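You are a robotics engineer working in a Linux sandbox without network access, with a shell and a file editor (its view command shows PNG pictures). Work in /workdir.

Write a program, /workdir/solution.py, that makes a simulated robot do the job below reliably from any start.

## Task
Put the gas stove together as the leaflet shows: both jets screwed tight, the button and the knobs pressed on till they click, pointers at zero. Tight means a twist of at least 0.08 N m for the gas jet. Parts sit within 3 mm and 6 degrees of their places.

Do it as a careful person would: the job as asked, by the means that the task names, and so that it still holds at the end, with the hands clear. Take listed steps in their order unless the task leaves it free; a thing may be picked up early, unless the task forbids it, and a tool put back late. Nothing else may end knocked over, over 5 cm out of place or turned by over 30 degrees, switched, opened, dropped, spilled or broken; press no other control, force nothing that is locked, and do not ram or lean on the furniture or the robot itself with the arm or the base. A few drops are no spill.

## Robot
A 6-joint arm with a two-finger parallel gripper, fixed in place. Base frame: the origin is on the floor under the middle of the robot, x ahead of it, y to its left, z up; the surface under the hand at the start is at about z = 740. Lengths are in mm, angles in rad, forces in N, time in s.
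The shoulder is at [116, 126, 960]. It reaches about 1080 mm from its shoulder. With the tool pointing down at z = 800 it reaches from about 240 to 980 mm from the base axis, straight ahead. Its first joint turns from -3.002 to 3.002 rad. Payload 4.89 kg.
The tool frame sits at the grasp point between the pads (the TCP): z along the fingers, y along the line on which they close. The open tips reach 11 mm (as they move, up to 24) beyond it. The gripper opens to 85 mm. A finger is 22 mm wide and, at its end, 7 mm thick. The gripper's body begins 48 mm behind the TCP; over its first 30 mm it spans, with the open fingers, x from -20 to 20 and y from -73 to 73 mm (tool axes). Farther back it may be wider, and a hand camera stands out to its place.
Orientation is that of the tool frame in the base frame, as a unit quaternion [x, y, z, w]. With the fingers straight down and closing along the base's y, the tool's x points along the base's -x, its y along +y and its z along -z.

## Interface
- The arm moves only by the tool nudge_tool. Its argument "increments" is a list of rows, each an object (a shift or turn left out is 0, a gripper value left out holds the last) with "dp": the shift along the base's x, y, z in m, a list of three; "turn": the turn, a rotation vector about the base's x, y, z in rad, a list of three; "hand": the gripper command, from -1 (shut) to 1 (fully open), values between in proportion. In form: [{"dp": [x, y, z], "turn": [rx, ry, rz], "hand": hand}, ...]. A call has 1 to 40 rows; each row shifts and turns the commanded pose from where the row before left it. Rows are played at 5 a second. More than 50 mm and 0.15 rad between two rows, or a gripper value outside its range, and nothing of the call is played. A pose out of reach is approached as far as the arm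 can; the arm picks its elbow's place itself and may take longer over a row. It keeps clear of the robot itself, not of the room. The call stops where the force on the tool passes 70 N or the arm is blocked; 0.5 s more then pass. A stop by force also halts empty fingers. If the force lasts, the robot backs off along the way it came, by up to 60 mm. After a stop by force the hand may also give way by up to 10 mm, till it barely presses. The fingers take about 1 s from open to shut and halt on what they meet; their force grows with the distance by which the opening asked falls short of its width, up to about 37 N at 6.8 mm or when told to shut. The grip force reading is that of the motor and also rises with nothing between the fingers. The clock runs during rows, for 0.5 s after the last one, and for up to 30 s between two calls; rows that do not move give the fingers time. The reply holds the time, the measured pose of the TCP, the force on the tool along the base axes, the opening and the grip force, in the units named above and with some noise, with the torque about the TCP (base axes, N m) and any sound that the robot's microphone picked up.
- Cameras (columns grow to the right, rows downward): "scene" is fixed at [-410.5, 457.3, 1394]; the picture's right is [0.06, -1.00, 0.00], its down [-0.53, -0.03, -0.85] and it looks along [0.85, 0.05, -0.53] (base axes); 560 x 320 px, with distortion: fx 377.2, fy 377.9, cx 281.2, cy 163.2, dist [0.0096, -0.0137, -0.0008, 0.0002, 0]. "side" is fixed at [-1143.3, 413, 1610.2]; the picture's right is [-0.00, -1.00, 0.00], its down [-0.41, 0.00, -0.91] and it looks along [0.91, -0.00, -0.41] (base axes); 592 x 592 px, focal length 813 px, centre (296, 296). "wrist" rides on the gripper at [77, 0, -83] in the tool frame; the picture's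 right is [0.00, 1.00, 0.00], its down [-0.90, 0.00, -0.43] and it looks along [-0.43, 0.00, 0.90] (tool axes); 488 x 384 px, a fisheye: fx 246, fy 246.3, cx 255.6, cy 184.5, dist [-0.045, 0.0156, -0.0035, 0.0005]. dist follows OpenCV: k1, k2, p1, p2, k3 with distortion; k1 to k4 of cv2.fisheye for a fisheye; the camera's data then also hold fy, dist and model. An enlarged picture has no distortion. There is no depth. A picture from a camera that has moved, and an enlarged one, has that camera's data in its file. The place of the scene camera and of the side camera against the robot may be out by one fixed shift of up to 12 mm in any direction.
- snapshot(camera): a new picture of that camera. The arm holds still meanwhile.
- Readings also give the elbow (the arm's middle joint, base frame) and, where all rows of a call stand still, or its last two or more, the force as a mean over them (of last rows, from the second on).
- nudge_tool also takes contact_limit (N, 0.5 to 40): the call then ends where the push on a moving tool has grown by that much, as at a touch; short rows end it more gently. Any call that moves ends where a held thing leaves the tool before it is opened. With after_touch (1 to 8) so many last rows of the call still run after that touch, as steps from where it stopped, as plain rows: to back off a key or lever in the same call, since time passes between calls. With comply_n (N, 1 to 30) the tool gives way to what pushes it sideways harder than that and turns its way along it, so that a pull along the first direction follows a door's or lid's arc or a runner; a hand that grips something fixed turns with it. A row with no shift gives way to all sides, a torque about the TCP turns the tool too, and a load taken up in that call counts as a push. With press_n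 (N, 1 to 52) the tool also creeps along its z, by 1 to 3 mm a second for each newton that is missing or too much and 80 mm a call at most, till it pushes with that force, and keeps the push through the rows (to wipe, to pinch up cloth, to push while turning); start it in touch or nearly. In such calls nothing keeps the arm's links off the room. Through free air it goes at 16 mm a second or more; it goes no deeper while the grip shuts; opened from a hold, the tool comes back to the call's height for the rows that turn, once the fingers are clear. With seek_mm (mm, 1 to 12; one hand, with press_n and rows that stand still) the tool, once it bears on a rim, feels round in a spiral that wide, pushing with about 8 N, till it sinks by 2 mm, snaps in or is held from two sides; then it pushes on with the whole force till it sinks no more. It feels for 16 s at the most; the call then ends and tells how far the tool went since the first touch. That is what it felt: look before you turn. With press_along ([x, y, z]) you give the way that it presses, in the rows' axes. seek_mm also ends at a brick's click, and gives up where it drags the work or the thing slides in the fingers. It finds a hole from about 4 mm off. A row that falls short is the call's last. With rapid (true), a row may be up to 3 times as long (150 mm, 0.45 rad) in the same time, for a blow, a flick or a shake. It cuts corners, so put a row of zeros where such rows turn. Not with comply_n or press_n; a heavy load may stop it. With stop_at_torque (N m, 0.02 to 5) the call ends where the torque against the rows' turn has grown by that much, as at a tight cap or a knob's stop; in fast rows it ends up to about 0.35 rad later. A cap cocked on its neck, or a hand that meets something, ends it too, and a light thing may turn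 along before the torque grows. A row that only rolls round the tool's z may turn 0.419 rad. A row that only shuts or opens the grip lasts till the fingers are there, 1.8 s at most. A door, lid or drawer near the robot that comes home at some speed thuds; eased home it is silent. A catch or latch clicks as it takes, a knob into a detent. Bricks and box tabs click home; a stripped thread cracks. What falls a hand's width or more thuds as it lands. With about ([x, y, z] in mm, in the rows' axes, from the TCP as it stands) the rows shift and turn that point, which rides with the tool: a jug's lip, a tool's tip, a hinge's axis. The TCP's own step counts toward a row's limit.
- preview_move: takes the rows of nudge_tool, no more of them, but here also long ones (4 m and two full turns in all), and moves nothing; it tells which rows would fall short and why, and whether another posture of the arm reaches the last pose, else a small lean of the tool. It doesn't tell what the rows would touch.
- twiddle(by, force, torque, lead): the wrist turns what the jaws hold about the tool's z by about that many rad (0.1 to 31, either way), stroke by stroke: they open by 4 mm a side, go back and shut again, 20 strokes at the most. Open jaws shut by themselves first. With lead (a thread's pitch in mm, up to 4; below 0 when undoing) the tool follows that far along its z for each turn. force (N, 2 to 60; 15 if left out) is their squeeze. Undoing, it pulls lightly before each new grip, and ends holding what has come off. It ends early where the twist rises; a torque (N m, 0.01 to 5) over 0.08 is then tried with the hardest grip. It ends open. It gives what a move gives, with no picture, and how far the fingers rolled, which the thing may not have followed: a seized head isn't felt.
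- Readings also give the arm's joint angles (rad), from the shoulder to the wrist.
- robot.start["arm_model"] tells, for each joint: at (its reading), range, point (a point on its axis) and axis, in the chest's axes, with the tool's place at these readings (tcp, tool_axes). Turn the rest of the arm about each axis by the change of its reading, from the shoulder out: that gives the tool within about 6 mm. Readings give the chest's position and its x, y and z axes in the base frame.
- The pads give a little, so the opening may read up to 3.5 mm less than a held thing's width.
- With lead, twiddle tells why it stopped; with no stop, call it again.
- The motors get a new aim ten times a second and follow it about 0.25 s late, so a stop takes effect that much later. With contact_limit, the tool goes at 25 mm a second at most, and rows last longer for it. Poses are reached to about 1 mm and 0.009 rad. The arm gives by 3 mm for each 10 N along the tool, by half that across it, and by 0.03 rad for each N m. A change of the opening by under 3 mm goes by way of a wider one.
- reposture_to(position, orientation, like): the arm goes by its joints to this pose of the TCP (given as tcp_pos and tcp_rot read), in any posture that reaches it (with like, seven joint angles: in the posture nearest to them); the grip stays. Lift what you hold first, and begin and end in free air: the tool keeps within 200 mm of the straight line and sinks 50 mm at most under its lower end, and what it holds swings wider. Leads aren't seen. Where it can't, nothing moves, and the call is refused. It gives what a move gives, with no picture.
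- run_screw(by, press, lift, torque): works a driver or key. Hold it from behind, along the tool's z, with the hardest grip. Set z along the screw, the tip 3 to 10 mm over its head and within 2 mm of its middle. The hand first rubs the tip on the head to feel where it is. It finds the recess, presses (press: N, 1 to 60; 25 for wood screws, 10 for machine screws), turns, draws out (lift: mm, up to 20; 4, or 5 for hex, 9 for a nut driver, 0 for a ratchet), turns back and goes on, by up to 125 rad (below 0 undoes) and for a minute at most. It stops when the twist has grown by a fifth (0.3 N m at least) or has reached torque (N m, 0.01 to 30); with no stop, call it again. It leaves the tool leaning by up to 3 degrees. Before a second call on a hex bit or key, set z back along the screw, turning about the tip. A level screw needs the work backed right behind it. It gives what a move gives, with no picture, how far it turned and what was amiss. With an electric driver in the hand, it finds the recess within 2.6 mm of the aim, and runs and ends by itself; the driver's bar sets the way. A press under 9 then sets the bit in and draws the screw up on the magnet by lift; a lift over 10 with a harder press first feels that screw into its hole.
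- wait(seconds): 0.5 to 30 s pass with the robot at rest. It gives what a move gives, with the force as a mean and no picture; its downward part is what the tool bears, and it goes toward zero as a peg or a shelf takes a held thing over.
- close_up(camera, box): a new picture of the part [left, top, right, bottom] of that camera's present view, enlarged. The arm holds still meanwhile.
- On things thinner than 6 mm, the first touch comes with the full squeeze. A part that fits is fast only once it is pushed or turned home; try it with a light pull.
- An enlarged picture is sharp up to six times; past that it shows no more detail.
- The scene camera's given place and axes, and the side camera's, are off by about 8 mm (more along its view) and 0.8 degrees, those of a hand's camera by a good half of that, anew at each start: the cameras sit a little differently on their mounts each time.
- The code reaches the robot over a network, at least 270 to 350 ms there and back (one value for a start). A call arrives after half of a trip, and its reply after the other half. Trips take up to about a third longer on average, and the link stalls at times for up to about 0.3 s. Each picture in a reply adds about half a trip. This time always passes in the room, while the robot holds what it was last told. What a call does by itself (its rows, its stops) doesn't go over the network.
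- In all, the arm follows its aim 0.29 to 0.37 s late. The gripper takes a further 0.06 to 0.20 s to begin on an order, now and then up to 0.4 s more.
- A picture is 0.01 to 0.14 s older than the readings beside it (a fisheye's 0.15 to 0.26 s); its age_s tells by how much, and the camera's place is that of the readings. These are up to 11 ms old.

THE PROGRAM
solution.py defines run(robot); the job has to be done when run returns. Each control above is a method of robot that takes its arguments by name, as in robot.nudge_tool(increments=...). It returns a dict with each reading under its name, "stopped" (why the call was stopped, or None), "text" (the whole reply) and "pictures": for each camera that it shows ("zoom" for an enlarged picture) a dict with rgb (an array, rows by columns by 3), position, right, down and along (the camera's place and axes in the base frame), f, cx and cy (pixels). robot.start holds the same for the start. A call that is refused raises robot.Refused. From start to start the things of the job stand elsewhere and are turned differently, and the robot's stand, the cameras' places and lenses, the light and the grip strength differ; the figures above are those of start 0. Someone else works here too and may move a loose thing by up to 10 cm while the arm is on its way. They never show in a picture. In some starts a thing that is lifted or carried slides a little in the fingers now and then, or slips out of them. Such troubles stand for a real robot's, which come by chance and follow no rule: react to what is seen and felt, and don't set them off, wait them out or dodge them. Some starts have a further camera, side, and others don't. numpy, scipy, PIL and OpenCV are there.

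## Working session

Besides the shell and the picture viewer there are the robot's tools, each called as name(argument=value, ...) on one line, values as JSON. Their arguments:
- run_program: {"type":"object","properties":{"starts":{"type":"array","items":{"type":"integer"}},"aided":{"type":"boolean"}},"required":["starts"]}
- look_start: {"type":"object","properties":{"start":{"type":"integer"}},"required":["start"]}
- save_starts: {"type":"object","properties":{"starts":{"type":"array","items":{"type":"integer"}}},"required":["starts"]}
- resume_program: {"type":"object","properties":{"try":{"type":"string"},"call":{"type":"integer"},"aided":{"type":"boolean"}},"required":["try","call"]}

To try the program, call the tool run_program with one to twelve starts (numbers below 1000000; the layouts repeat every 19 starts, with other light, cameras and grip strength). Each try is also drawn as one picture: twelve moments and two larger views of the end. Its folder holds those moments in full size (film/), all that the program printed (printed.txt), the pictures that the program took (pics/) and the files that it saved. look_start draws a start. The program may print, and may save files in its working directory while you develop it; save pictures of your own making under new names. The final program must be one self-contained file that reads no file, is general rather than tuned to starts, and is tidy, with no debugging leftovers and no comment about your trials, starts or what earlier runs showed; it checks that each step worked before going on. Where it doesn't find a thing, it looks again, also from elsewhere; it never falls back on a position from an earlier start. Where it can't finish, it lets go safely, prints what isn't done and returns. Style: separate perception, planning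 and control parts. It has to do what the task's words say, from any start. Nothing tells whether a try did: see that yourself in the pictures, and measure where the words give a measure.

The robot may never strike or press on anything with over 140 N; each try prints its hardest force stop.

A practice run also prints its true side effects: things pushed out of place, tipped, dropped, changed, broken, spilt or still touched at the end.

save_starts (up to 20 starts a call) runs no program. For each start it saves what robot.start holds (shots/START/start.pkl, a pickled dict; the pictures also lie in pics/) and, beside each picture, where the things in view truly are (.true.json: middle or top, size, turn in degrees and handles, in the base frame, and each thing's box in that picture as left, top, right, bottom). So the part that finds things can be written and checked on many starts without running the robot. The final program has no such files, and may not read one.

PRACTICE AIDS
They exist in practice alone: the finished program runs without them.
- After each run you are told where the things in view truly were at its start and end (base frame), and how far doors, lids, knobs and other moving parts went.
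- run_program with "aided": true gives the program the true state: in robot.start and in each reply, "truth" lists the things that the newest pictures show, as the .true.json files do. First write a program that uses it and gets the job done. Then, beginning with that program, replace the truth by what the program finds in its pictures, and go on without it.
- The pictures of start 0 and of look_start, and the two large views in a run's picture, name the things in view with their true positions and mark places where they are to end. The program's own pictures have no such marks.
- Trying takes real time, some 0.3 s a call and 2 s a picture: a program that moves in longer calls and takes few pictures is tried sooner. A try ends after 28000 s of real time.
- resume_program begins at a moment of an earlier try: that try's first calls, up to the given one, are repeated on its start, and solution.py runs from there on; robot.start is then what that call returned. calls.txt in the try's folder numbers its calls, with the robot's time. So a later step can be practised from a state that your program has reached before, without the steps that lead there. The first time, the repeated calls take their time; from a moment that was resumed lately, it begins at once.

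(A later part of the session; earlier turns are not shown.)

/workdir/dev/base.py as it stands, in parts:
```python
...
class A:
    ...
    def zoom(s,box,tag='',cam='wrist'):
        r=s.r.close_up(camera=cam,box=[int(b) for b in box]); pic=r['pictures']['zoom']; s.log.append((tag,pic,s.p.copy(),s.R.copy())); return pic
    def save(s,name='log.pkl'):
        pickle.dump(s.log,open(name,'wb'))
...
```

run_program(starts=[2024,2025,2026,2027,2028,2029,2030,2031,2032,2033,2034,2035])

```text
start 2024: the program ran to its end; ended at 1132 s after 428 calls; force stops 0; side effects: none; picture: runs/039_start2024/film.png
truly, at the start (base frame, mm): gas stove body middle [628.0, 30.0, 775.0], turned -92.0 degrees; drip dish middle [649.0, 303.0, 749.0], turned -98.0 degrees; mixer tube middle [315.0, 266.0, 760.0], turned -136.0 degrees; large flame crown middle [347.0, 96.0, 752.0], turned -142.0 degrees; large burner cap middle [421.0, 380.0, 747.0], turned -8.0 degrees; lower pan bar middle [690.0, 406.0, 793.0], turned 3.0 degrees; upper pan bar middle [688.0, 446.0, 793.0], turned 3.0 degrees; drip dish middle [679.0, -232.0, 749.0], turned -96.0 degrees; mixer tube middle [515.0, -498.0, 760.0], turned -78.0 degrees; small flame crown middle [308.0, -426.0, 752.0], turned 55.0 degrees; small burner cap middle [403.0, -299.0, 747.0], turned 108.0 degrees; lower pan bar middle [691.0, -347.0, 793.0], turned 13.0 degrees; upper pan bar middle [699.0, -386.0, 793.0], turned 13.0 degrees; gas jet middle [478.0, 169.0, 748.0], turned -91.0 degrees; stove knob middle [457.0, 249.0, 753.0], turned 18.0 degrees; gas jet middle [380.0, -59.0, 748.0], turned 34.0 degrees
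truly, at the end (base frame, mm): gas stove body middle [628.0, 30.0, 775.0], turned -92.0 degrees; drip dish middle [645.0, 119.0, 795.0], turned -55.0 degrees; mixer tube middle [645.0, 120.0, 811.0], turned -153.0 degrees; large flame crown middle [645.0, 120.0, 835.0], turned -145.0 degrees; large burner cap middle [646.0, 120.0, 848.0], turned -40.0 degrees; lower pan bar middle [637.0, -61.0, 834.0], turned -47.0 degrees; upper pan bar middle [645.0, 120.0, 834.0], turned 43.0 degrees; drip dish middle [638.0, -60.0, 795.0], turned -25.0 degrees; mixer tube middle [638.0, -60.0, 811.0], turned -35.0 degrees; small flame crown middle [638.0, -60.0, 835.0], turned 113.0 degrees; small burner cap middle [638.0, -60.0, 848.0], turned 151.0 degrees; lower pan bar middle [644.0, 120.0, 834.0], turned -47.0 degrees; upper pan bar middle [637.0, -61.0, 834.0], turned 43.0 degrees; gas jet middle [645.0, 120.0, 811.0], turned 72.0 degrees; stove knob middle [550.0, 124.0, 803.0], turned -92.0 degrees; gas jet middle [637.0, -60.0, 811.0], turned -167.0 degrees
the fingers met something on their way to the drip dish
the drip dish is not where it was seen
the stove is put together

start 2025: the program ran to its end; ended at 1082 s after 382 calls; force stops 0; side effects: none; picture: runs/039_start2025/film.png
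truly, at the start (base frame, mm): gas stove body middle [641.0, 66.0, 775.0], turned -89.0 degrees; drip dish middle [715.0, 335.0, 749.0], turned -86.0 degrees; mixer tube middle [409.0, 270.0, 760.0], turned -58.0 degrees; large flame crown middle [304.0, 188.0, 752.0], turned 150.0 degrees; large burner cap middle [542.0, 374.0, 747.0], turned -143.0 degrees; lower pan bar middle [621.0, 465.0, 793.0], turned 3.0 degrees; upper pan bar middle [619.0, 505.0, 793.0], turned 3.0 degrees; drip dish middle [710.0, -194.0, 749.0], turned -89.0 degrees; mixer tube middle [459.0, -62.0, 760.0], turned -83.0 degrees; small flame crown middle [421.0, 195.0, 752.0], turned -122.0 degrees; small burner cap middle [297.0, -318.0, 747.0], turned -143.0 degrees; lower pan bar middle [649.0, -309.0, 793.0], turned 5.0 degrees; upper pan bar middle [652.0, -348.0, 793.0], turned 5.0 degrees; gas jet middle [420.0, 134.0, 748.0], turned 102.0 degrees; stove knob middle [618.0, 350.0, 753.0], turned -78.0 degrees; gas jet middle [415.0, -174.0, 748.0], turned -22.0 degrees
truly, at the end (base frame, mm): gas stove body middle [641.0, 66.0, 775.0], turned -89.0 degrees; drip dish middle [653.0, 156.0, 795.0], turned -40.0 degrees; mixer tube middle [652.0, 156.0, 811.0], turned -87.0 degrees; large flame crown middle [652.0, 157.0, 835.0], turned 137.0 degrees; large burner cap middle [653.0, 156.0, 848.0], turned -172.0 degrees; lower pan bar middle [652.0, 156.0, 834.0], turned -44.0 degrees; upper pan bar middle [652.0, 156.0, 834.0], turned 46.0 degrees; drip dish middle [656.0, -24.0, 795.0], turned -12.0 degrees; mixer tube middle [656.0, -24.0, 811.0], turned -67.0 degrees; small flame crown middle [655.0, -24.0, 835.0], turned -150.0 degrees; small burner cap middle [656.0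, -24.0, 848.0], turned -82.0 degrees; lower pan bar middle [656.0, -24.0, 834.0], turned -44.0 degrees; upper pan bar middle [656.0, -24.0, 834.0], turned 46.0 degrees; gas jet middle [652.0, 156.0, 811.0], turned -160.0 degrees; stove knob middle [557.0, 154.0, 803.0], turned -89.0 degrees; gas jet middle [656.0, -24.0, 811.0], turned 156.0 degrees
the stove is put together

start 2026: the program ran to its end; ended at 1133 s after 436 calls; force stops 0; side effects: none; picture: runs/039_start2026/film.png
truly, at the start (base frame, mm): gas stove body middle [601.0, 459.0, 775.0], turned -47.0 degrees; drip dish middle [427.0, 745.0, 749.0], turned -41.0 degrees; mixer tube middle [427.0, 238.0, 760.0], turned -85.0 degrees; large flame crown middle [401.0, 601.0, 752.0], turned -47.0 degrees; large burner cap middle [159.0, 482.0, 747.0], turned -62.0 degrees; lower pan bar middle [267.0, 713.0, 793.0], turned 45.0 degrees; upper pan bar middle [239.0, 741.0, 793.0], turned 45.0 degrees; drip dish middle [817.0, 307.0, 749.0], turned -42.0 degrees; mixer tube middle [459.0, 334.0, 760.0], turned -22.0 degrees; small flame crown middle [636.0, 62.0, 752.0], turned 99.0 degrees; small burner cap middle [1001.0, 157.0, 747.0], turned 107.0 degrees; lower pan bar middle [883.0, 241.0, 793.0], turned 39.0 degrees; upper pan bar middle [908.0, 210.0, 793.0], turned 39.0 degrees; gas jet middle [216.0, 395.0, 748.0], turned 123.0 degrees; stove knob middle [335.0, 650.0, 753.0], turned -101.0 degrees; gas jet middle [687.0, 242.0, 748.0], turned 37.0 degrees
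truly, at the end (base frame, mm): gas stove body middle [600.0, 459.0, 775.0], turned -47.0 degrees; drip dish middle [549.0, 535.0, 795.0], turned -29.0 degrees; mixer tube middle [671.0, 402.0, 811.0], turned -73.0 degrees; large flame crown middle [550.0, 536.0, 835.0], turned -109.0 degrees; large burner cap middle [549.0, 535.0, 848.0], turned -80.0 degrees; lower pan bar middle [550.0, 535.0, 834.0], turned -2.0 degrees; upper pan bar middle [549.0, 535.0, 834.0], turned -92.0 degrees; drip dish middle [671.0, 402.0, 795.0], turned 31.0 degrees; mixer tube middle [549.0, 535.0, 811.0], turned 6.0 degrees; small flame crown middle [672.0, 402.0, 835.0], turned 127.0 degrees; small burner cap middle [672.0, 402.0, 848.0], turned 121.0 degrees; lower pan bar middle [672.0, 402.0, 834.0], turned -2.0 degrees; upper pan bar middle [672.0, 403.0, 834.0], turned 88.0 degrees; gas jet middle [671.0, 402.0, 811.0], turned -123.0 degrees; stove knob middle [479.0, 470.0, 803.0], turned -47.0 degrees; gas jet middle [549.0, 534.0, 811.0], turned -106.0 degrees
the stove is put together

start 2027: the program ran to its end; ended at 1156 s after 435 calls; force stops 0; side effects: none; picture: runs/039_start2027/film.png
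truly, at the start (base frame, mm): gas stove body middle [525.0, 370.0, 775.0], turned 51.0 degrees; drip dish middle [461.0, 679.0, 749.0], turned -45.0 degrees; mixer tube middle [332.0, 476.0, 760.0], turned -147.0 degrees; large flame crown middle [420.0, 518.0, 752.0], turned 127.0 degrees; large burner cap middle [108.0, 503.0, 747.0], turned 87.0 degrees; lower pan bar middle [379.0, 767.0, 793.0], turned 44.0 degrees; upper pan bar middle [351.0, 796.0, 793.0], turned 44.0 degrees; drip dish middle [839.0, 324.0, 749.0], turned -48.0 degrees; mixer tube middle [523.0, 0.0, 760.0], turned -94.0 degrees; small flame crown middle [695.0, 279.0, 752.0], turned 99.0 degrees; small burner cap middle [799.0, -31.0, 747.0], turned 115.0 degrees; lower pan bar middle [926.0, 253.0, 793.0], turned 27.0 degrees; upper pan bar middle [944.0, 217.0, 793.0], turned 27.0 degrees; gas jet middle [274.0, 569.0, 748.0], turned -180.0 degrees; stove knob middle [228.0, 489.0, 753.0], turned -35.0 degrees; gas jet middle [617.0, 230.0, 748.0], turned -30.0 degrees
truly, at the end (base frame, mm): gas stove body middle [525.0, 370.0, 775.0], turned 51.0 degrees; drip dish middle [457.0, 309.0, 795.0], turned -55.0 degrees; mixer tube middle [457.0, 309.0, 811.0], turned -172.0 degrees; large flame crown middle [457.0, 309.0, 835.0], turned 117.0 degrees; large burner cap middle [458.0, 309.0, 848.0], turned 33.0 degrees; lower pan bar middle [457.0, 309.0, 834.0], turned 96.0 degrees; upper pan bar middle [571.0, 448.0, 834.0], turned 5.0 degrees; drip dish middle [572.0, 447.0, 795.0], turned -28.0 degrees; mixer tube middle [571.0, 448.0, 811.0], turned -43.0 degrees; small flame crown middle [571.0, 447.0, 835.0], turned 163.0 degrees; small burner cap middle [572.0, 447.0,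 848.0], turned 166.0 degrees; lower pan bar middle [571.0, 448.0, 834.0], turned 96.0 degrees; upper pan bar middle [457.0, 309.0, 834.0], turned 6.0 degrees; gas jet middle [571.0, 448.0, 811.0], turned -79.0 degrees; stove knob middle [645.0, 388.0, 803.0], turned 51.0 degrees; stove knob middle [531.0, 248.0, 803.0], turned 51.0 degrees
the fingers did not shut on the small flame crown
the small flame crown is not where it was seen
the stove is put together

start 2028: the program ran to its end; ended at 1028 s after 376 calls; force stops 0; side effects: none; picture: runs/039_start2028/film.png
truly, at the start (base frame, mm): gas stove body middle [614.0, -30.0, 775.0], turned -90.0 degrees; drip dish middle [700.0, 246.0, 749.0], turned -174.0 degrees; mixer tube middle [434.0, 40.0, 760.0], turned 161.0 degrees; large flame crown middle [590.0, 215.0, 752.0], turned -90.0 degrees; large burner cap middle [485.0, 290.0, 747.0], turned 45.0 degrees; lower pan bar middle [673.0, 355.0, 793.0], turned -13.0 degrees; upper pan bar middle [682.0, 394.0, 793.0], turned -13.0 degrees; drip dish middle [667.0, -290.0, 749.0], turned -90.0 degrees; mixer tube middle [321.0, -308.0, 760.0], turned 93.0 degrees; small flame crown middle [686.0, -519.0, 752.0], turned 106.0 degrees; small burner cap middle [426.0, -145.0, 747.0], turned 39.0 degrees; lower pan bar middle [661.0, -386.0, 793.0], turned 5.0 degrees; upper pan bar middle [665.0, -426.0, 793.0], turned 5.0 degrees; gas jet middle [358.0, 109.0, 748.0], turned -52.0 degrees; stove knob middle [499.0, 191.0, 753.0], turned 42.0 degrees; gas jet middle [541.0, -313.0, 748.0], turned 143.0 degrees
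truly, at the end (base frame, mm): gas stove body middle [614.0, -30.0, 775.0], turned -90.0 degrees; drip dish middle [628.0, 60.0, 795.0], turned -84.0 degrees; mixer tube middle [627.0, 60.0, 811.0], turned 162.0 degrees; large flame crown middle [627.0, 60.0, 835.0], turned -165.0 degrees; large burner cap middle [628.0, 60.0, 848.0], turned 14.0 degrees; lower pan bar middle [627.0, 59.0, 834.0], turned -45.0 degrees; upper pan bar middle [627.0, 60.0, 834.0], turned -135.0 degrees; drip dish middle [627.0, -120.0, 795.0], turned -29.0 degrees; mixer tube middle [627.0, -120.0, 811.0], turned 138.0 degrees; small flame crown middle [627.0, -120.0, 835.0], turned 121.0 degrees; small burner cap middle [627.0, -120.0, 848.0], turned 54.0 degrees; lower pan bar middle [627.0, -120.0, 834.0], turned -45.0 degrees; upper pan bar middle [627.0, -120.0, 834.0], turned 45.0 degrees; gas jet middle [627.0, 60.0, 811.0], turned 60.0 degrees; stove knob middle [532.0, 60.0, 803.0], turned -90.0 degrees; gas jet middle [627.0, -120.0, 811.0], turned -45.0 degrees
the stove is put together

start 2029: the program ran to its end; ended at 1076 s after 398 calls; force stops 0; side effects: none; picture: runs/039_start2029/film.png
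truly, at the start (base frame, mm): gas stove body middle [636.0, -395.0, 775.0], turned -135.0 degrees; drip dish middle [923.0, -291.0, 749.0], turned -141.0 degrees; mixer tube middle [458.0, -357.0, 760.0], turned 67.0 degrees; large flame crown middle [581.0, -202.0, 752.0], turned -145.0 degrees; large burner cap middle [682.0, -41.0, 747.0], turned -85.0 degrees; lower pan bar middle [935.0, -176.0, 793.0], turned -45.0 degrees; upper pan bar middle [963.0, -148.0, 793.0], turned -45.0 degrees; drip dish middle [541.0, -675.0, 749.0], turned -135.0 degrees; mixer tube middle [346.0, -294.0, 760.0], turned 123.0 degrees; small flame crown middle [160.0, -625.0, 752.0], turned -164.0 degrees; small burner cap middle [192.0, -490.0, 747.0], turned 59.0 degrees; lower pan bar middle [445.0, -763.0, 793.0], turned -35.0 degrees; upper pan bar middle [422.0, -796.0, 793.0], turned -35.0 degrees; gas jet middle [610.0, -136.0, 748.0], turned -55.0 degrees; stove knob middle [794.0, -94.0, 753.0], turned -3.0 degrees; gas jet middle [420.0, -386.0, 748.0], turned 179.0 degrees
truly, at the end (base frame, mm): gas stove body middle [636.0, -394.0, 775.0], turned -135.0 degrees; drip dish middle [710.0, -341.0, 795.0], turned -97.0 degrees; mixer tube middle [709.0, -341.0, 811.0], turned 65.0 degrees; large flame crown middle [709.0, -340.0, 835.0], turned -145.0 degrees; large burner cap middle [710.0, -340.0, 848.0], turned -100.0 degrees; lower pan bar middle [581.0, -468.0, 834.0], turned -90.0 degrees; upper pan bar middle [709.0, -340.0, 834.0], turned 0.0 degrees; drip dish middle [582.0, -467.0, 795.0], turned -120.0 degrees; mixer tube middle [581.0, -467.0, 811.0], turned 138.0 degrees; small flame crown middle [581.0, -467.0, 835.0], turned -120.0 degrees;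 small burner cap middle [582.0, -468.0, 848.0], turned 89.0 degrees; lower pan bar middle [710.0, -341.0, 834.0], turned -90.0 degrees; upper pan bar middle [581.0, -468.0, 834.0], turned 0.0 degrees; gas jet middle [709.0, -341.0, 811.0], turned 121.0 degrees; stove knob middle [643.0, -273.0, 803.0], turned -135.0 degrees; gas jet middle [581.0, -467.0, 811.0], turned -106.0 degrees
the stove is put together

start 2030: the program ran to its end; ended at 1567 s after 566 calls; force stops 0; side effects: none; picture: runs/039_start2030/film.png
truly, at the start (base frame, mm): gas stove body middle [416.0, 347.0, 775.0], turned -135.0 degrees; drip dish middle [382.0, 609.0, 749.0], turned 40.0 degrees; mixer tube middle [-53.0, 575.0, 760.0], turned -37.0 degrees; large flame crown middle [158.0, 581.0, 752.0], turned -68.0 degrees; large burner cap middle [416.0, 747.0, 747.0], turned -6.0 degrees; lower pan bar middle [196.0, 781.0, 793.0], turned 37.0 degrees; upper pan bar middle [172.0, 813.0, 793.0], turned 37.0 degrees; drip dish middle [494.0, 130.0, 749.0], turned 47.0 degrees; mixer tube middle [602.0, 480.0, 760.0], turned 21.0 degrees; small flame crown middle [686.0, 16.0, 752.0], turned -180.0 degrees; small burner cap middle [551.0, 19.0, 747.0], turned 160.0 degrees; lower pan bar middle [818.0, 317.0, 793.0], turned 62.0 degrees; upper pan bar middle [853.0, 298.0, 793.0], turned 62.0 degrees; gas jet middle [234.0, 398.0, 748.0], turned 170.0 degrees; stove knob middle [263.0, 652.0, 753.0], turned -108.0 degrees; gas jet middle [628.0, 310.0, 748.0], turned 28.0 degrees
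truly, at the end (base frame, mm): gas stove body middle [416.0, 346.0, 775.0], turned -135.0 degrees; drip dish middle [488.0, 401.0, 795.0], turned -25.0 degrees; mixer tube middle [362.0, 273.0, 811.0], turned -112.0 degrees; large flame crown middle [489.0, 401.0, 835.0], turned -113.0 degrees; large burner cap middle [489.0, 401.0, 848.0], turned 82.0 degrees; lower pan bar middle [362.0, 274.0, 834.0], turned 90.0 degrees; upper pan bar middle [361.0, 273.0, 834.0], turned 0.0 degrees; drip dish middle [362.0, 273.0, 795.0], turned 78.0 degrees; mixer tube middle [489.0, 401.0, 811.0], turned 22.0 degrees; small flame crown middle [362.0, 273.0, 835.0], turned -135.0 degrees; small burner cap middle [363.0, 274.0, 848.0], turned -106.0 degrees; lower pan bar middle [489.0, 400.0, 834.0], turned 90.0 degrees; upper pan bar middle [489.0, 400.0, 834.0], turned 0.0 degrees; gas jet middle [362.0, 273.0, 811.0], turned 1.0 degrees; stove knob middle [422.0, 468.0, 803.0], turned -135.0 degrees; stove knob middle [295.0, 340.0, 803.0], turned -135.0 degrees
the part has slipped out of the fingers
the fingers did not shut on the large burner cap
the large burner cap is not where it was seen
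the part has slipped out of the fingers
the stove is put together

start 2031: the program ran to its end; ended at 1561 s after 555 calls; force stops 0; side effects: none; picture: runs/039_start2031/film.png
truly, at the start (base frame, mm): gas stove body middle [557.0, 379.0, 775.0], turned -42.0 degrees; drip dish middle [416.0, 614.0, 749.0], turned -54.0 degrees; mixer tube middle [267.0, 748.0, 760.0], turned 20.0 degrees; large flame crown middle [354.0, 518.0, 752.0], turned -38.0 degrees; large burner cap middle [308.0, 336.0, 747.0], turned 151.0 degrees; lower pan bar middle [328.0, 675.0, 793.0], turned 45.0 degrees; upper pan bar middle [300.0, 704.0, 793.0], turned 45.0 degrees; drip dish middle [792.0, 225.0, 749.0], turned 51.0 degrees; mixer tube middle [524.0, 30.0, 760.0], turned 9.0 degrees; small flame crown middle [475.0, 189.0, 752.0], turned -106.0 degrees; small burner cap middle [1002.0, 79.0, 747.0], turned 145.0 degrees; lower pan bar middle [870.0, 166.0, 793.0], turned 45.0 degrees; upper pan bar middle [899.0, 138.0, 793.0], turned 45.0 degrees; gas jet middle [255.0, 453.0, 748.0], turned -106.0 degrees; stove knob middle [195.0, 473.0, 753.0], turned -5.0 degrees; gas jet middle [708.0, 175.0, 748.0], turned 25.0 degrees
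truly, at the end (base frame, mm): gas stove body middle [557.0, 379.0, 775.0], turned -42.0 degrees; drip dish middle [501.0, 450.0, 795.0], turned 37.0 degrees; mixer tube middle [500.0, 450.0, 811.0], turned -83.0 degrees; large flame crown middle [500.0, 450.0, 835.0], turned -109.0 degrees; large burner cap middle [500.0, 451.0, 848.0], turned 153.0 degrees; lower pan bar middle [500.0, 450.0, 834.0], turned -177.0 degrees; upper pan bar middle [500.0, 450.0, 834.0], turned 93.0 degrees; drip dish middle [632.0, 329.0, 795.0], turned -8.0 degrees; mixer tube middle [633.0, 328.0, 811.0], turned 162.0 degrees; small flame crown middle [633.0, 328.0, 835.0], turned -88.0 degrees; small burner cap middle [633.0, 329.0, 848.0], turned 163.0 degrees; lower pan bar middle [633.0, 329.0, 834.0], turned 3.0 degrees; upper pan bar middle [632.0, 328.0, 834.0], turned 93.0 degrees; gas jet middle [500.0, 450.0, 811.0], turned 47.0 degrees; stove knob middle [436.0, 380.0, 803.0], turned -42.0 degrees; stove knob middle [569.0, 258.0, 803.0], turned -42.0 degrees
the part has slipped out of the fingers
the fingers did not shut on the drip dish
the mixer tube lies askew in the fingers
the part has slipped out of the fingers
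the stove is put together

start 2032: the program ran to its end; ended at 1725 s after 646 calls; force stops 0; side effects: none; picture: runs/039_start2032/film.png
truly, at the start (base frame, mm): gas stove body middle [651.0, 83.0, 775.0], turned -89.0 degrees; drip dish middle [682.0, 348.0, 749.0], turned -92.0 degrees; mixer tube middle [437.0, 243.0, 760.0], turned -52.0 degrees; large flame crown middle [481.0, 464.0, 752.0], turned -135.0 degrees; large burner cap middle [472.0, 74.0, 747.0], turned -101.0 degrees; lower pan bar middle [649.0, 450.0, 793.0], turned -10.0 degrees; upper pan bar middle [656.0, 490.0, 793.0], turned -10.0 degrees; drip dish middle [765.0, -197.0, 749.0], turned -91.0 degrees; mixer tube middle [519.0, -338.0, 760.0], turned -37.0 degrees; small flame crown middle [523.0, -245.0, 752.0], turned -61.0 degrees; small burner cap middle [429.0, -284.0, 747.0], turned -71.0 degrees; lower pan bar middle [677.0, -310.0, 793.0], turned 9.0 degrees; upper pan bar middle [684.0, -350.0, 793.0], turned 9.0 degrees; gas jet middle [400.0, 366.0, 748.0], turned 83.0 degrees; stove knob middle [472.0, 384.0, 753.0], turned 61.0 degrees; gas jet middle [391.0, -120.0, 748.0], turned 145.0 degrees
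truly, at the end (base frame, mm): gas stove body middle [651.0, 83.0, 775.0], turned -89.0 degrees; drip dish middle [663.0, 173.0, 795.0], turned -47.0 degrees; mixer tube middle [663.0, 172.0, 811.0], turned -130.0 degrees; large flame crown middle [664.0, 172.0, 835.0], turned -180.0 degrees; large burner cap middle [664.0, 172.0, 848.0], turned -122.0 degrees; lower pan bar middle [663.0, 172.0, 834.0], turned -44.0 degrees; upper pan bar middle [663.0, 173.0, 834.0], turned -134.0 degrees; drip dish middle [665.0, -7.0, 795.0], turned -31.0 degrees; mixer tube middle [665.0, -7.0, 811.0], turned -89.0 degrees; small flame crown middle [665.0, -8.0, 835.0], turned -29.0 degrees; small burner cap middle [665.0, -8.0, 848.0], turned -25.0 degrees; lower pan bar middle [665.0, -7.0, 834.0], turned -44.0 degrees; upper pan bar middle [665.0, -7.0, 834.0], turned 46.0 degrees; gas jet middle [663.0, 173.0, 811.0], turned -165.0 degrees; stove knob middle [568.0, 171.0, 803.0], turned -89.0 degrees; gas jet middle [666.0, -7.0, 811.0], turned -27.0 degrees
the part has slipped out of the fingers
the part has slipped out of the fingers
the part has slipped out of the fingers
the stove is put together

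start 2033: the program ran to its end; ended at 1092 s after 395 calls; force stops 0; side effects: none; picture: runs/039_start2033/film.png
truly, at the start (base frame, mm): gas stove body middle [527.0, 476.0, 775.0], turned -47.0 degrees; drip dish middle [389.0, 709.0, 749.0], turned -42.0 degrees; mixer tube middle [286.0, 556.0, 760.0], turned 157.0 degrees; large flame crown middle [146.0, 642.0, 752.0], turned 115.0 degrees; large burner cap middle [362.0, 356.0, 747.0], turned -82.0 degrees; lower pan bar middle [286.0, 800.0, 793.0], turned 50.0 degrees; upper pan bar middle [255.0, 825.0, 793.0], turned 50.0 degrees; drip dish middle [788.0, 374.0, 749.0], turned -46.0 degrees; mixer tube middle [459.0, 230.0, 760.0], turned 89.0 degrees; small flame crown middle [844.0, 115.0, 752.0], turned -178.0 degrees; small burner cap middle [633.0, 134.0, 747.0], turned -33.0 degrees; lower pan bar middle [837.0, 279.0, 793.0], turned 42.0 degrees; upper pan bar middle [864.0, 249.0, 793.0], turned 42.0 degrees; gas jet middle [288.0, 455.0, 748.0], turned 13.0 degrees; stove knob middle [307.0, 634.0, 753.0], turned -53.0 degrees; gas jet middle [378.0, 252.0, 748.0], turned 139.0 degrees
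truly, at the end (base frame, mm): gas stove body middle [527.0, 476.0, 775.0], turned -47.0 degrees; drip dish middle [475.0, 551.0, 795.0], turned -74.0 degrees; mixer tube middle [475.0, 551.0, 811.0], turned -174.0 degrees; large flame crown middle [475.0, 552.0, 835.0], turned 83.0 degrees; large burner cap middle [475.0, 551.0, 848.0], turned -68.0 degrees; lower pan bar middle [475.0, 550.0, 834.0], turned -2.0 degrees; upper pan bar middle [475.0, 550.0, 834.0], turned 88.0 degrees; drip dish middle [598.0, 420.0, 795.0], turned -33.0 degrees; mixer tube middle [599.0, 420.0, 811.0], turned 101.0 degrees; small flame crown middle [599.0, 420.0, 835.0], turned -150.0 degrees; small burner cap middle [599.0, 420.0, 848.0], turned 10.0 degrees; lower pan bar middle [598.0, 420.0, 834.0], turned -2.0 degrees; upper pan bar middle [598.0, 420.0, 834.0], turned 88.0 degrees; gas jet middle [475.0, 551.0, 811.0], turned 149.0 degrees; stove knob middle [406.0, 486.0, 803.0], turned -47.0 degrees; gas jet middle [598.0, 420.0, 811.0], turned -57.0 degrees
the stove is put together

start 2034: the program ran to its end; ended at 1159 s after 458 calls; force stops 0; side effects: none; picture: runs/039_start2034/film.png
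truly, at the start (base frame, mm): gas stove body middle [587.0, -83.0, 775.0], turned -88.0 degrees; drip dish middle [702.0, 188.0, 749.0], turned -91.0 degrees; mixer tube middle [342.0, 151.0, 760.0], turned 127.0 degrees; large flame crown middle [405.0, -63.0, 752.0], turned 141.0 degrees; large burner cap middle [493.0, 284.0, 747.0], turned 96.0 degrees; lower pan bar middle [754.0, 295.0, 793.0], turned 13.0 degrees; upper pan bar middle [745.0, 334.0, 793.0], turned 13.0 degrees; drip dish middle [688.0, -360.0, 749.0], turned -96.0 degrees; mixer tube middle [575.0, -588.0, 760.0], turned -102.0 degrees; small flame crown middle [528.0, -456.0, 752.0], turned -75.0 degrees; small burner cap middle [346.0, -286.0, 747.0], turned 84.0 degrees; lower pan bar middle [680.0, -452.0, 793.0], turned 2.0 degrees; upper pan bar middle [682.0, -492.0, 793.0], turned 2.0 degrees; gas jet middle [338.0, 12.0, 748.0], turned -87.0 degrees; stove knob middle [492.0, 193.0, 753.0], turned -102.0 degrees; gas jet middle [407.0, -293.0, 748.0], turned 176.0 degrees
truly, at the end (base frame, mm): gas stove body middle [587.0, -82.0, 775.0], turned -88.0 degrees; drip dish middle [598.0, 8.0, 795.0], turned -46.0 degrees; mixer tube middle [598.0, 8.0, 811.0], turned 131.0 degrees; large flame crown middle [598.0, 8.0, 835.0], turned 157.0 degrees; large burner cap middle [598.0, 7.0, 848.0], turned 67.0 degrees; lower pan bar middle [598.0, 8.0, 834.0], turned -43.0 degrees; upper pan bar middle [597.0, 8.0, 834.0], turned 46.0 degrees; drip dish middle [602.0, -173.0, 795.0], turned -79.0 degrees; mixer tube middle [602.0, -172.0, 811.0], turned -67.0 degrees; small flame crown middle [603.0, -172.0, 835.0], turned -43.0 degrees; small burner cap middle [602.0, -172.0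, 848.0], turned 116.0 degrees; lower pan bar middle [603.0, -173.0, 834.0], turned -43.0 degrees; upper pan bar middle [603.0, -172.0, 834.0], turned 47.0 degrees; gas jet middle [598.0, 8.0, 811.0], turned 61.0 degrees; stove knob middle [503.0, 5.0, 803.0], turned -88.0 degrees; gas jet middle [603.0, -172.0, 811.0], turned -37.0 degrees
the fingers did not shut on the button
the button is not where it was seen
the stove is put together

start 2035: the program ran to its end; ended at 1138 s after 414 calls; force stops 0; side effects: none; picture: runs/039_start2035/film.png
truly, at the start (base frame, mm): gas stove body middle [573.0, 373.0, 775.0], turned -44.0 degrees; drip dish middle [338.0, 588.0, 749.0], turned -40.0 degrees; mixer tube middle [404.0, 294.0, 760.0], turned 12.0 degrees; large flame crown middle [111.0, 561.0, 752.0], turned 171.0 degrees; large burner cap middle [317.0, 347.0, 747.0], turned -156.0 degrees; lower pan bar middle [421.0, 759.0, 793.0], turned 37.0 degrees; upper pan bar middle [397.0, 791.0, 793.0], turned 37.0 degrees; drip dish middle [844.0, 255.0, 749.0], turned -45.0 degrees; mixer tube middle [542.0, 176.0, 760.0], turned -172.0 degrees; small flame crown middle [960.0, 44.0, 752.0], turned -150.0 degrees; small burner cap middle [634.0, 76.0, 747.0], turned -128.0 degrees; lower pan bar middle [841.0, 130.0, 793.0], turned 47.0 degrees; upper pan bar middle [871.0, 103.0, 793.0], turned 47.0 degrees; gas jet middle [353.0, 477.0, 748.0], turned 135.0 degrees; stove knob middle [171.0, 495.0, 753.0], turned -44.0 degrees; gas jet middle [474.0, 156.0, 748.0], turned 132.0 degrees
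truly, at the end (base frame, mm): gas stove body middle [572.0, 373.0, 775.0], turned -44.0 degrees; drip dish middle [517.0, 444.0, 795.0], turned 9.0 degrees; mixer tube middle [517.0, 445.0, 811.0], turned 14.0 degrees; large flame crown middle [517.0, 445.0, 835.0], turned 68.0 degrees; large burner cap middle [517.0, 446.0, 848.0], turned -155.0 degrees; lower pan bar middle [516.0, 445.0, 834.0], turned 1.0 degrees; upper pan bar middle [516.0, 445.0, 834.0], turned -89.0 degrees; drip dish middle [647.0, 320.0, 795.0], turned -42.0 degrees; mixer tube middle [647.0, 320.0, 811.0], turned -169.0 degrees; small flame crown middle [647.0, 320.0, 835.0], turned -134.0 degrees; small burner cap middle [648.0, 320.0, 848.0], turned -112.0 degrees; lower pan bar middle [646.0, 320.0, 834.0], turned 1.0 degrees; upper pan bar middle [646.0, 320.0, 834.0], turned 91.0 degrees; gas jet middle [517.0, 445.0, 811.0], turned -14.0 degrees; stove knob middle [451.0, 376.0, 803.0], turned -43.0 degrees; gas jet middle [646.0, 320.0, 811.0], turned -56.0 degrees
the stove is put together
```

```bash
cd /workdir; cmp solution.py final_v3.py && echo same; ls runs/039_start2024; ls runs/039_start2024/film; ls runs/039_start2024/pics | tail -12; ls start0/pics
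cat > /tmp/mont.py <<'E'
import glob
from PIL import Image, ImageDraw
for part,rng in enumerate([range(2024,2030),range(2030,2036)]):
    W,H=420,320
    M=Image.new('RGB',(W*4,H*6),'white')
    for r,s in enumerate(rng):
        z=sorted(glob.glob(f'runs/039_start{s}/pics/*zoom.png'))
        f=sorted(glob.glob(f'runs/039_start{s}/film/*.png'))
        for c,p in enumerate([z[-3],z[-2],z[-1],f[-1]]):
            im=Image.open(p).convert('RGB'); im.thumbnail((W,H))
            ImageDraw.Draw(im).text((4,4),f'{s}',fill='red')
            M.paste(im,(c*W,r*H))
    M.save(f'/tmp/m039_{part}.png')
E
python /tmp/mont.py
```

```text
same
calls.txt
film
film.png
pics
printed.txt
solution.py
00_0s.png
01_25s.png
02_66s.png
03_102s.png
04_158s.png
05_210s.png
06_303s.png
07_481s.png
08_664s.png
09_820s.png
10_1072s.png
11_1132s.png
448_zoom.json
448_zoom.png
458_zoom.json
458_zoom.png
460_zoom.json
460_zoom.png
467_zoom.json
467_zoom.png
468_zoom.json
468_zoom.png
475_zoom.json
475_zoom.png
000_scene.json
000_scene.png
000_side.json
000_side.png
000_wrist.json
000_wrist.png
```

View /tmp/m039_0.png

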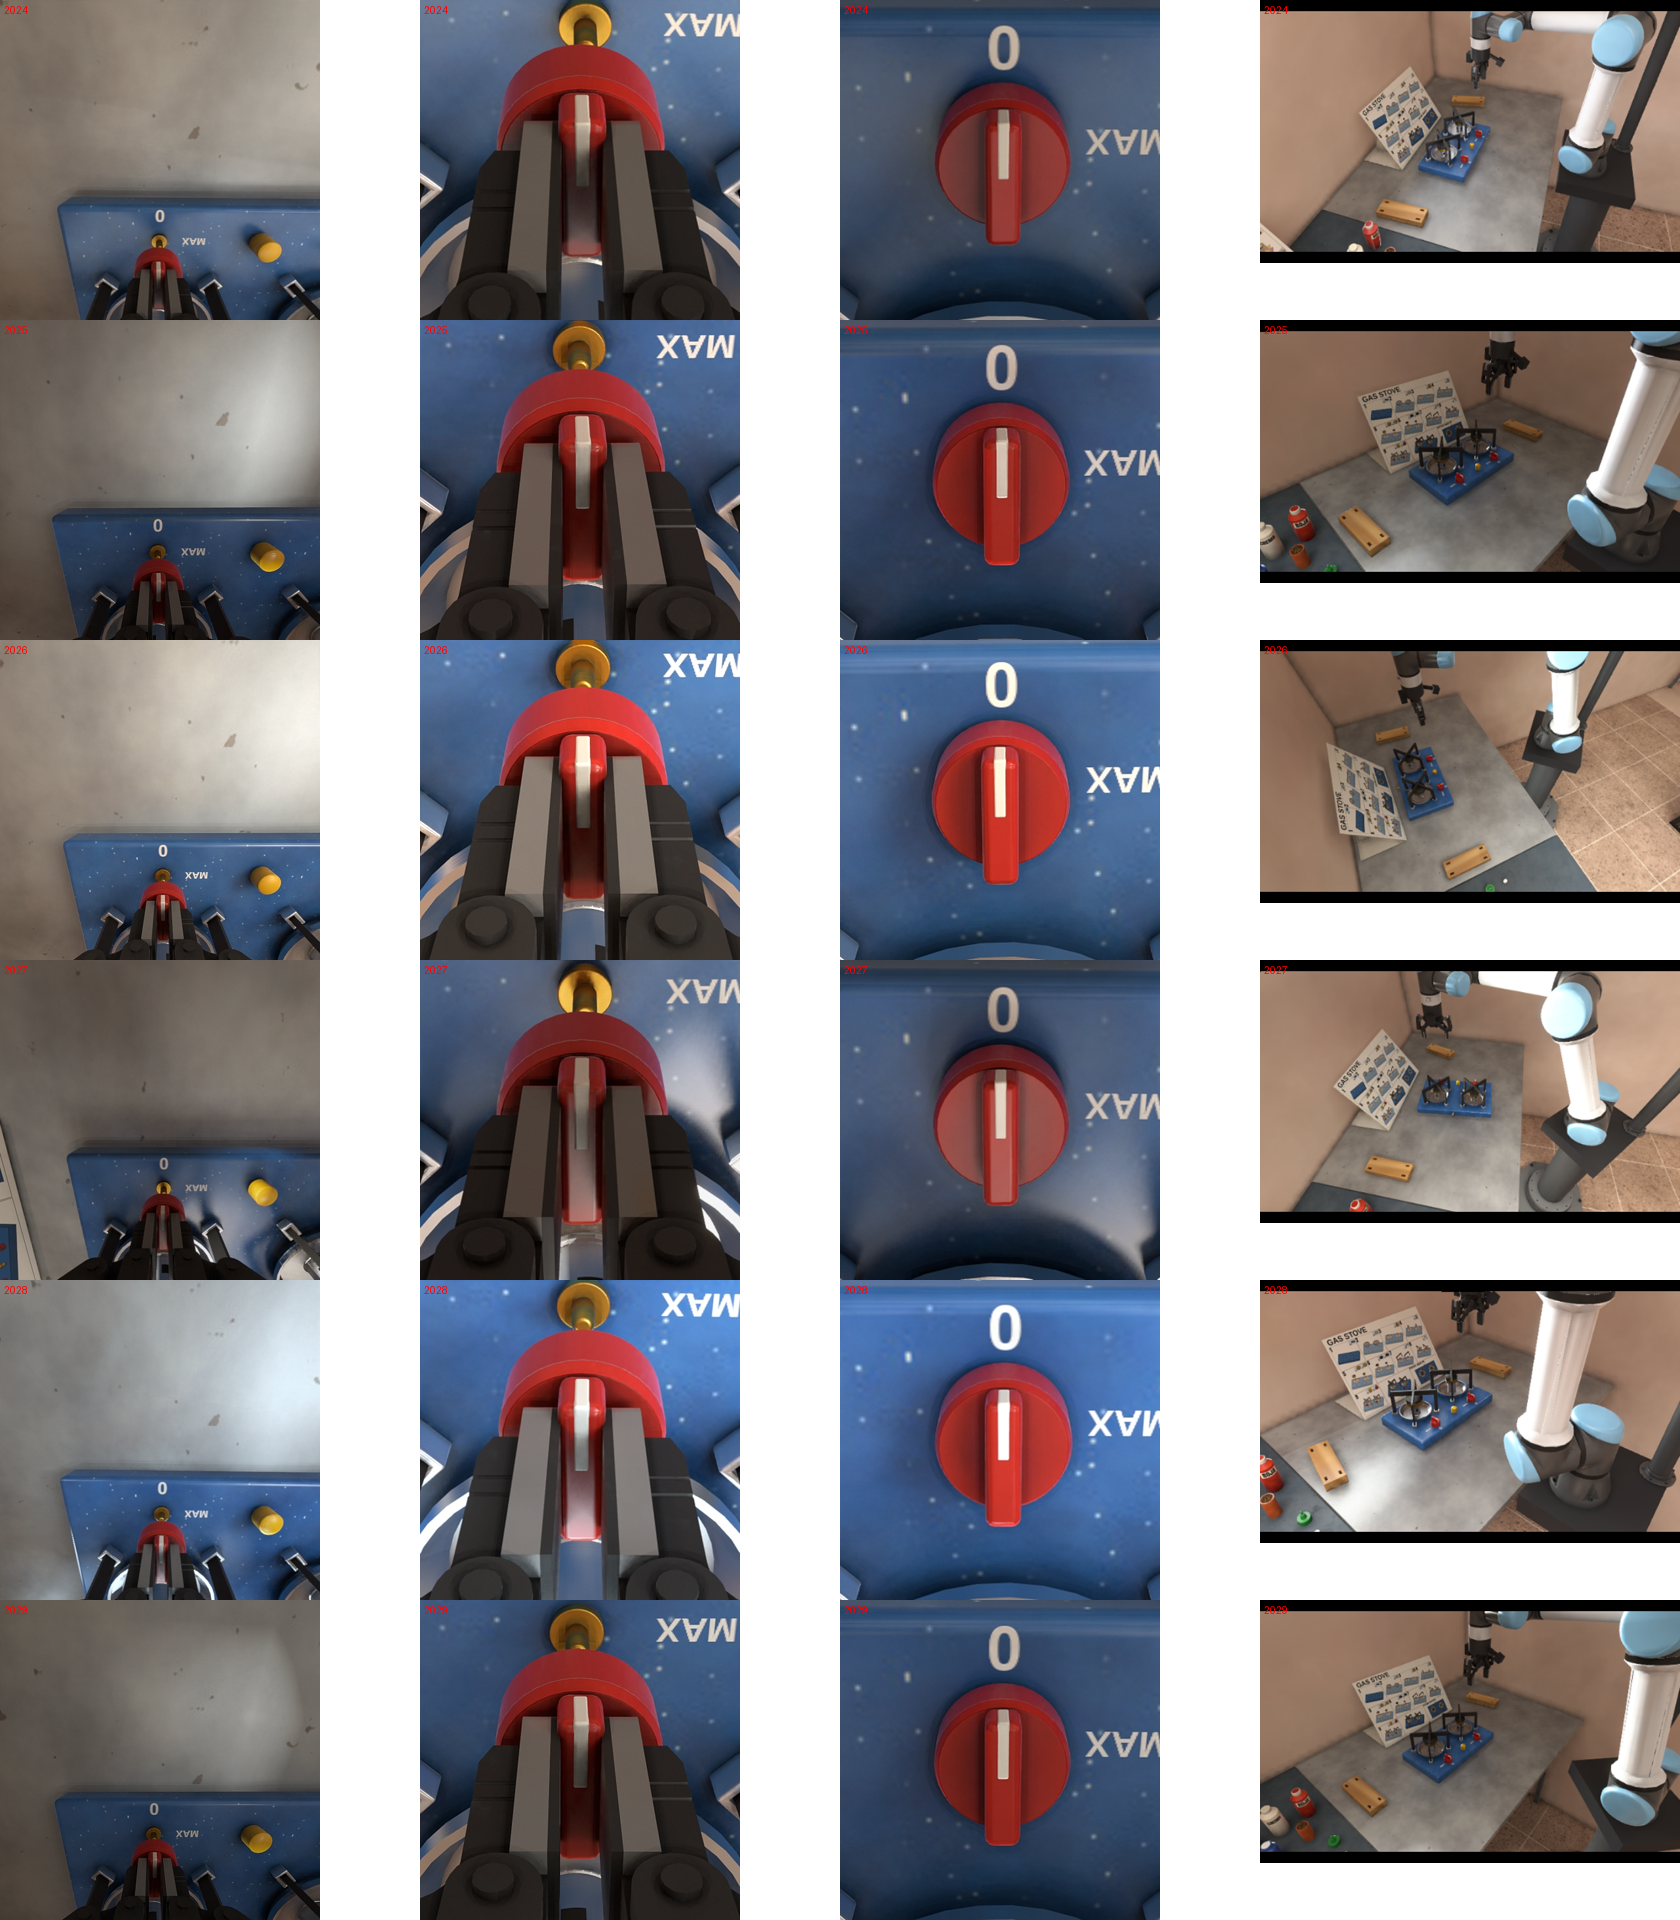

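View /tmp/m039_1.png

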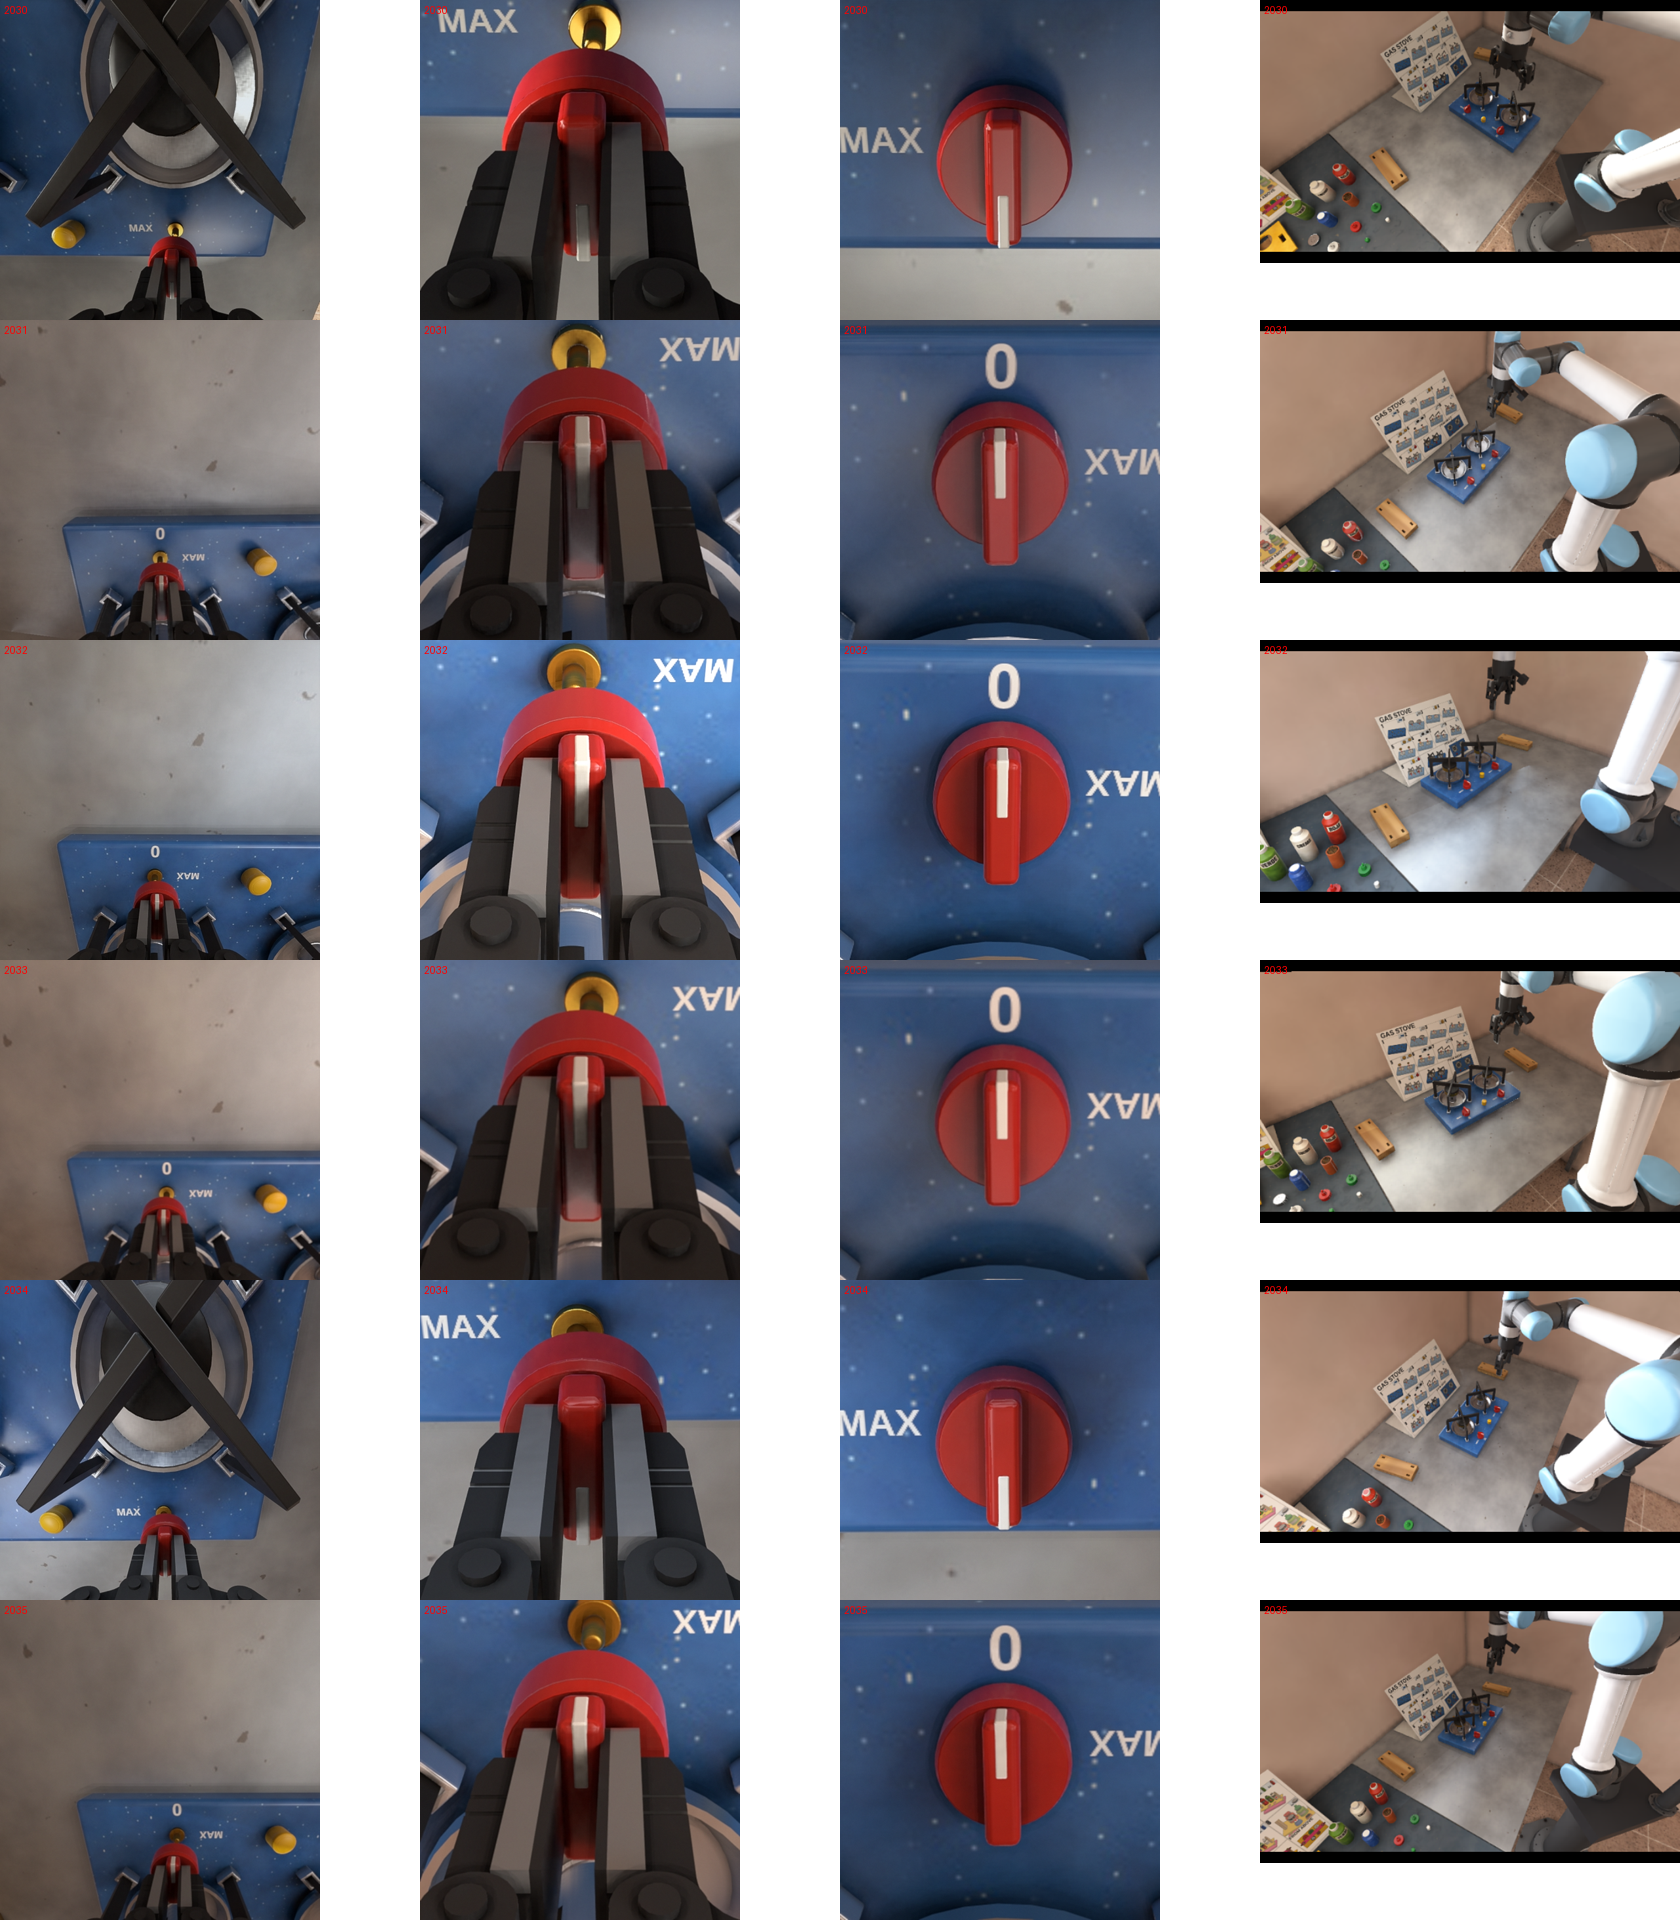

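```bash
cd /workdir; grep -i twiddle runs/039_start2024/calls.txt | cut -c1-400; for s in $(seq 2024 2035); do echo "$s twiddle $(grep -ci twiddle runs/039_start$s/calls.txt) click $(grep -ci click runs/039_start$s/calls.txt) crack $(grep -ci crack runs/039_start$s/calls.txt)"; done; grep -n -i "click\|twiddle\|TIGHT" solution.py | head -40; cmp solution.py runs/039_start2035/solution.py && echo "same as run"; grep -n "open(\|pickle\|imwrite\|\.save(\|truth" solution.py | head
```

```text
128 363.1 s twiddle
153 481.2 s twiddle
2024 twiddle 2 click 0 crack 0
2025 twiddle 2 click 0 crack 0
2026 twiddle 2 click 0 crack 0
2027 twiddle 2 click 0 crack 0
2028 twiddle 2 click 0 crack 0
2029 twiddle 2 click 0 crack 0
2030 twiddle 2 click 0 crack 0
2031 twiddle 2 click 0 crack 0
2032 twiddle 2 click 0 crack 0
2033 twiddle 2 click 0 crack 0
2034 twiddle 2 click 0 crack 0
2035 twiddle 2 click 0 crack 0
1450:        asides = (0, -6, 6) if part.stray and kind not in (DISH, *BARS) else (0,)      # for a tight place
1580:            tightest = min(poses(a, b), key=lambda pose: self.reach.solve(pose).room)
1581:            if depth == 0 or self.reach.solve(tightest).room > -0.02:
1583:            via = self.reach.within(tightest, 8)
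1623:    def has_heard_click(self):
1624:        return any("snap" in sound or "click" in sound for sound in self.sounds)
1710:    def twiddle(self, **options):
1711:        self.read(self.robot.twiddle(**options))
2179:    def click(self, home):
2180:        """Presses a knob or the button onto its spindle. Tells whether it clicked."""
2185:            if arm.has_heard_click() or self.height_over(home) < -3:
2188:        return arm.has_heard_click()
2207:            arm.twiddle(by=31, force=20, torque=0.14, lead=1.0)
2210:        raise Setback("the gas jet does not get tight")
2226:        fasten = {JET: self.screw, UPPER_BAR: self.cross, KNOB: self.click, BUTTON: self.click}.get(kind, self.seat)
same as run
```

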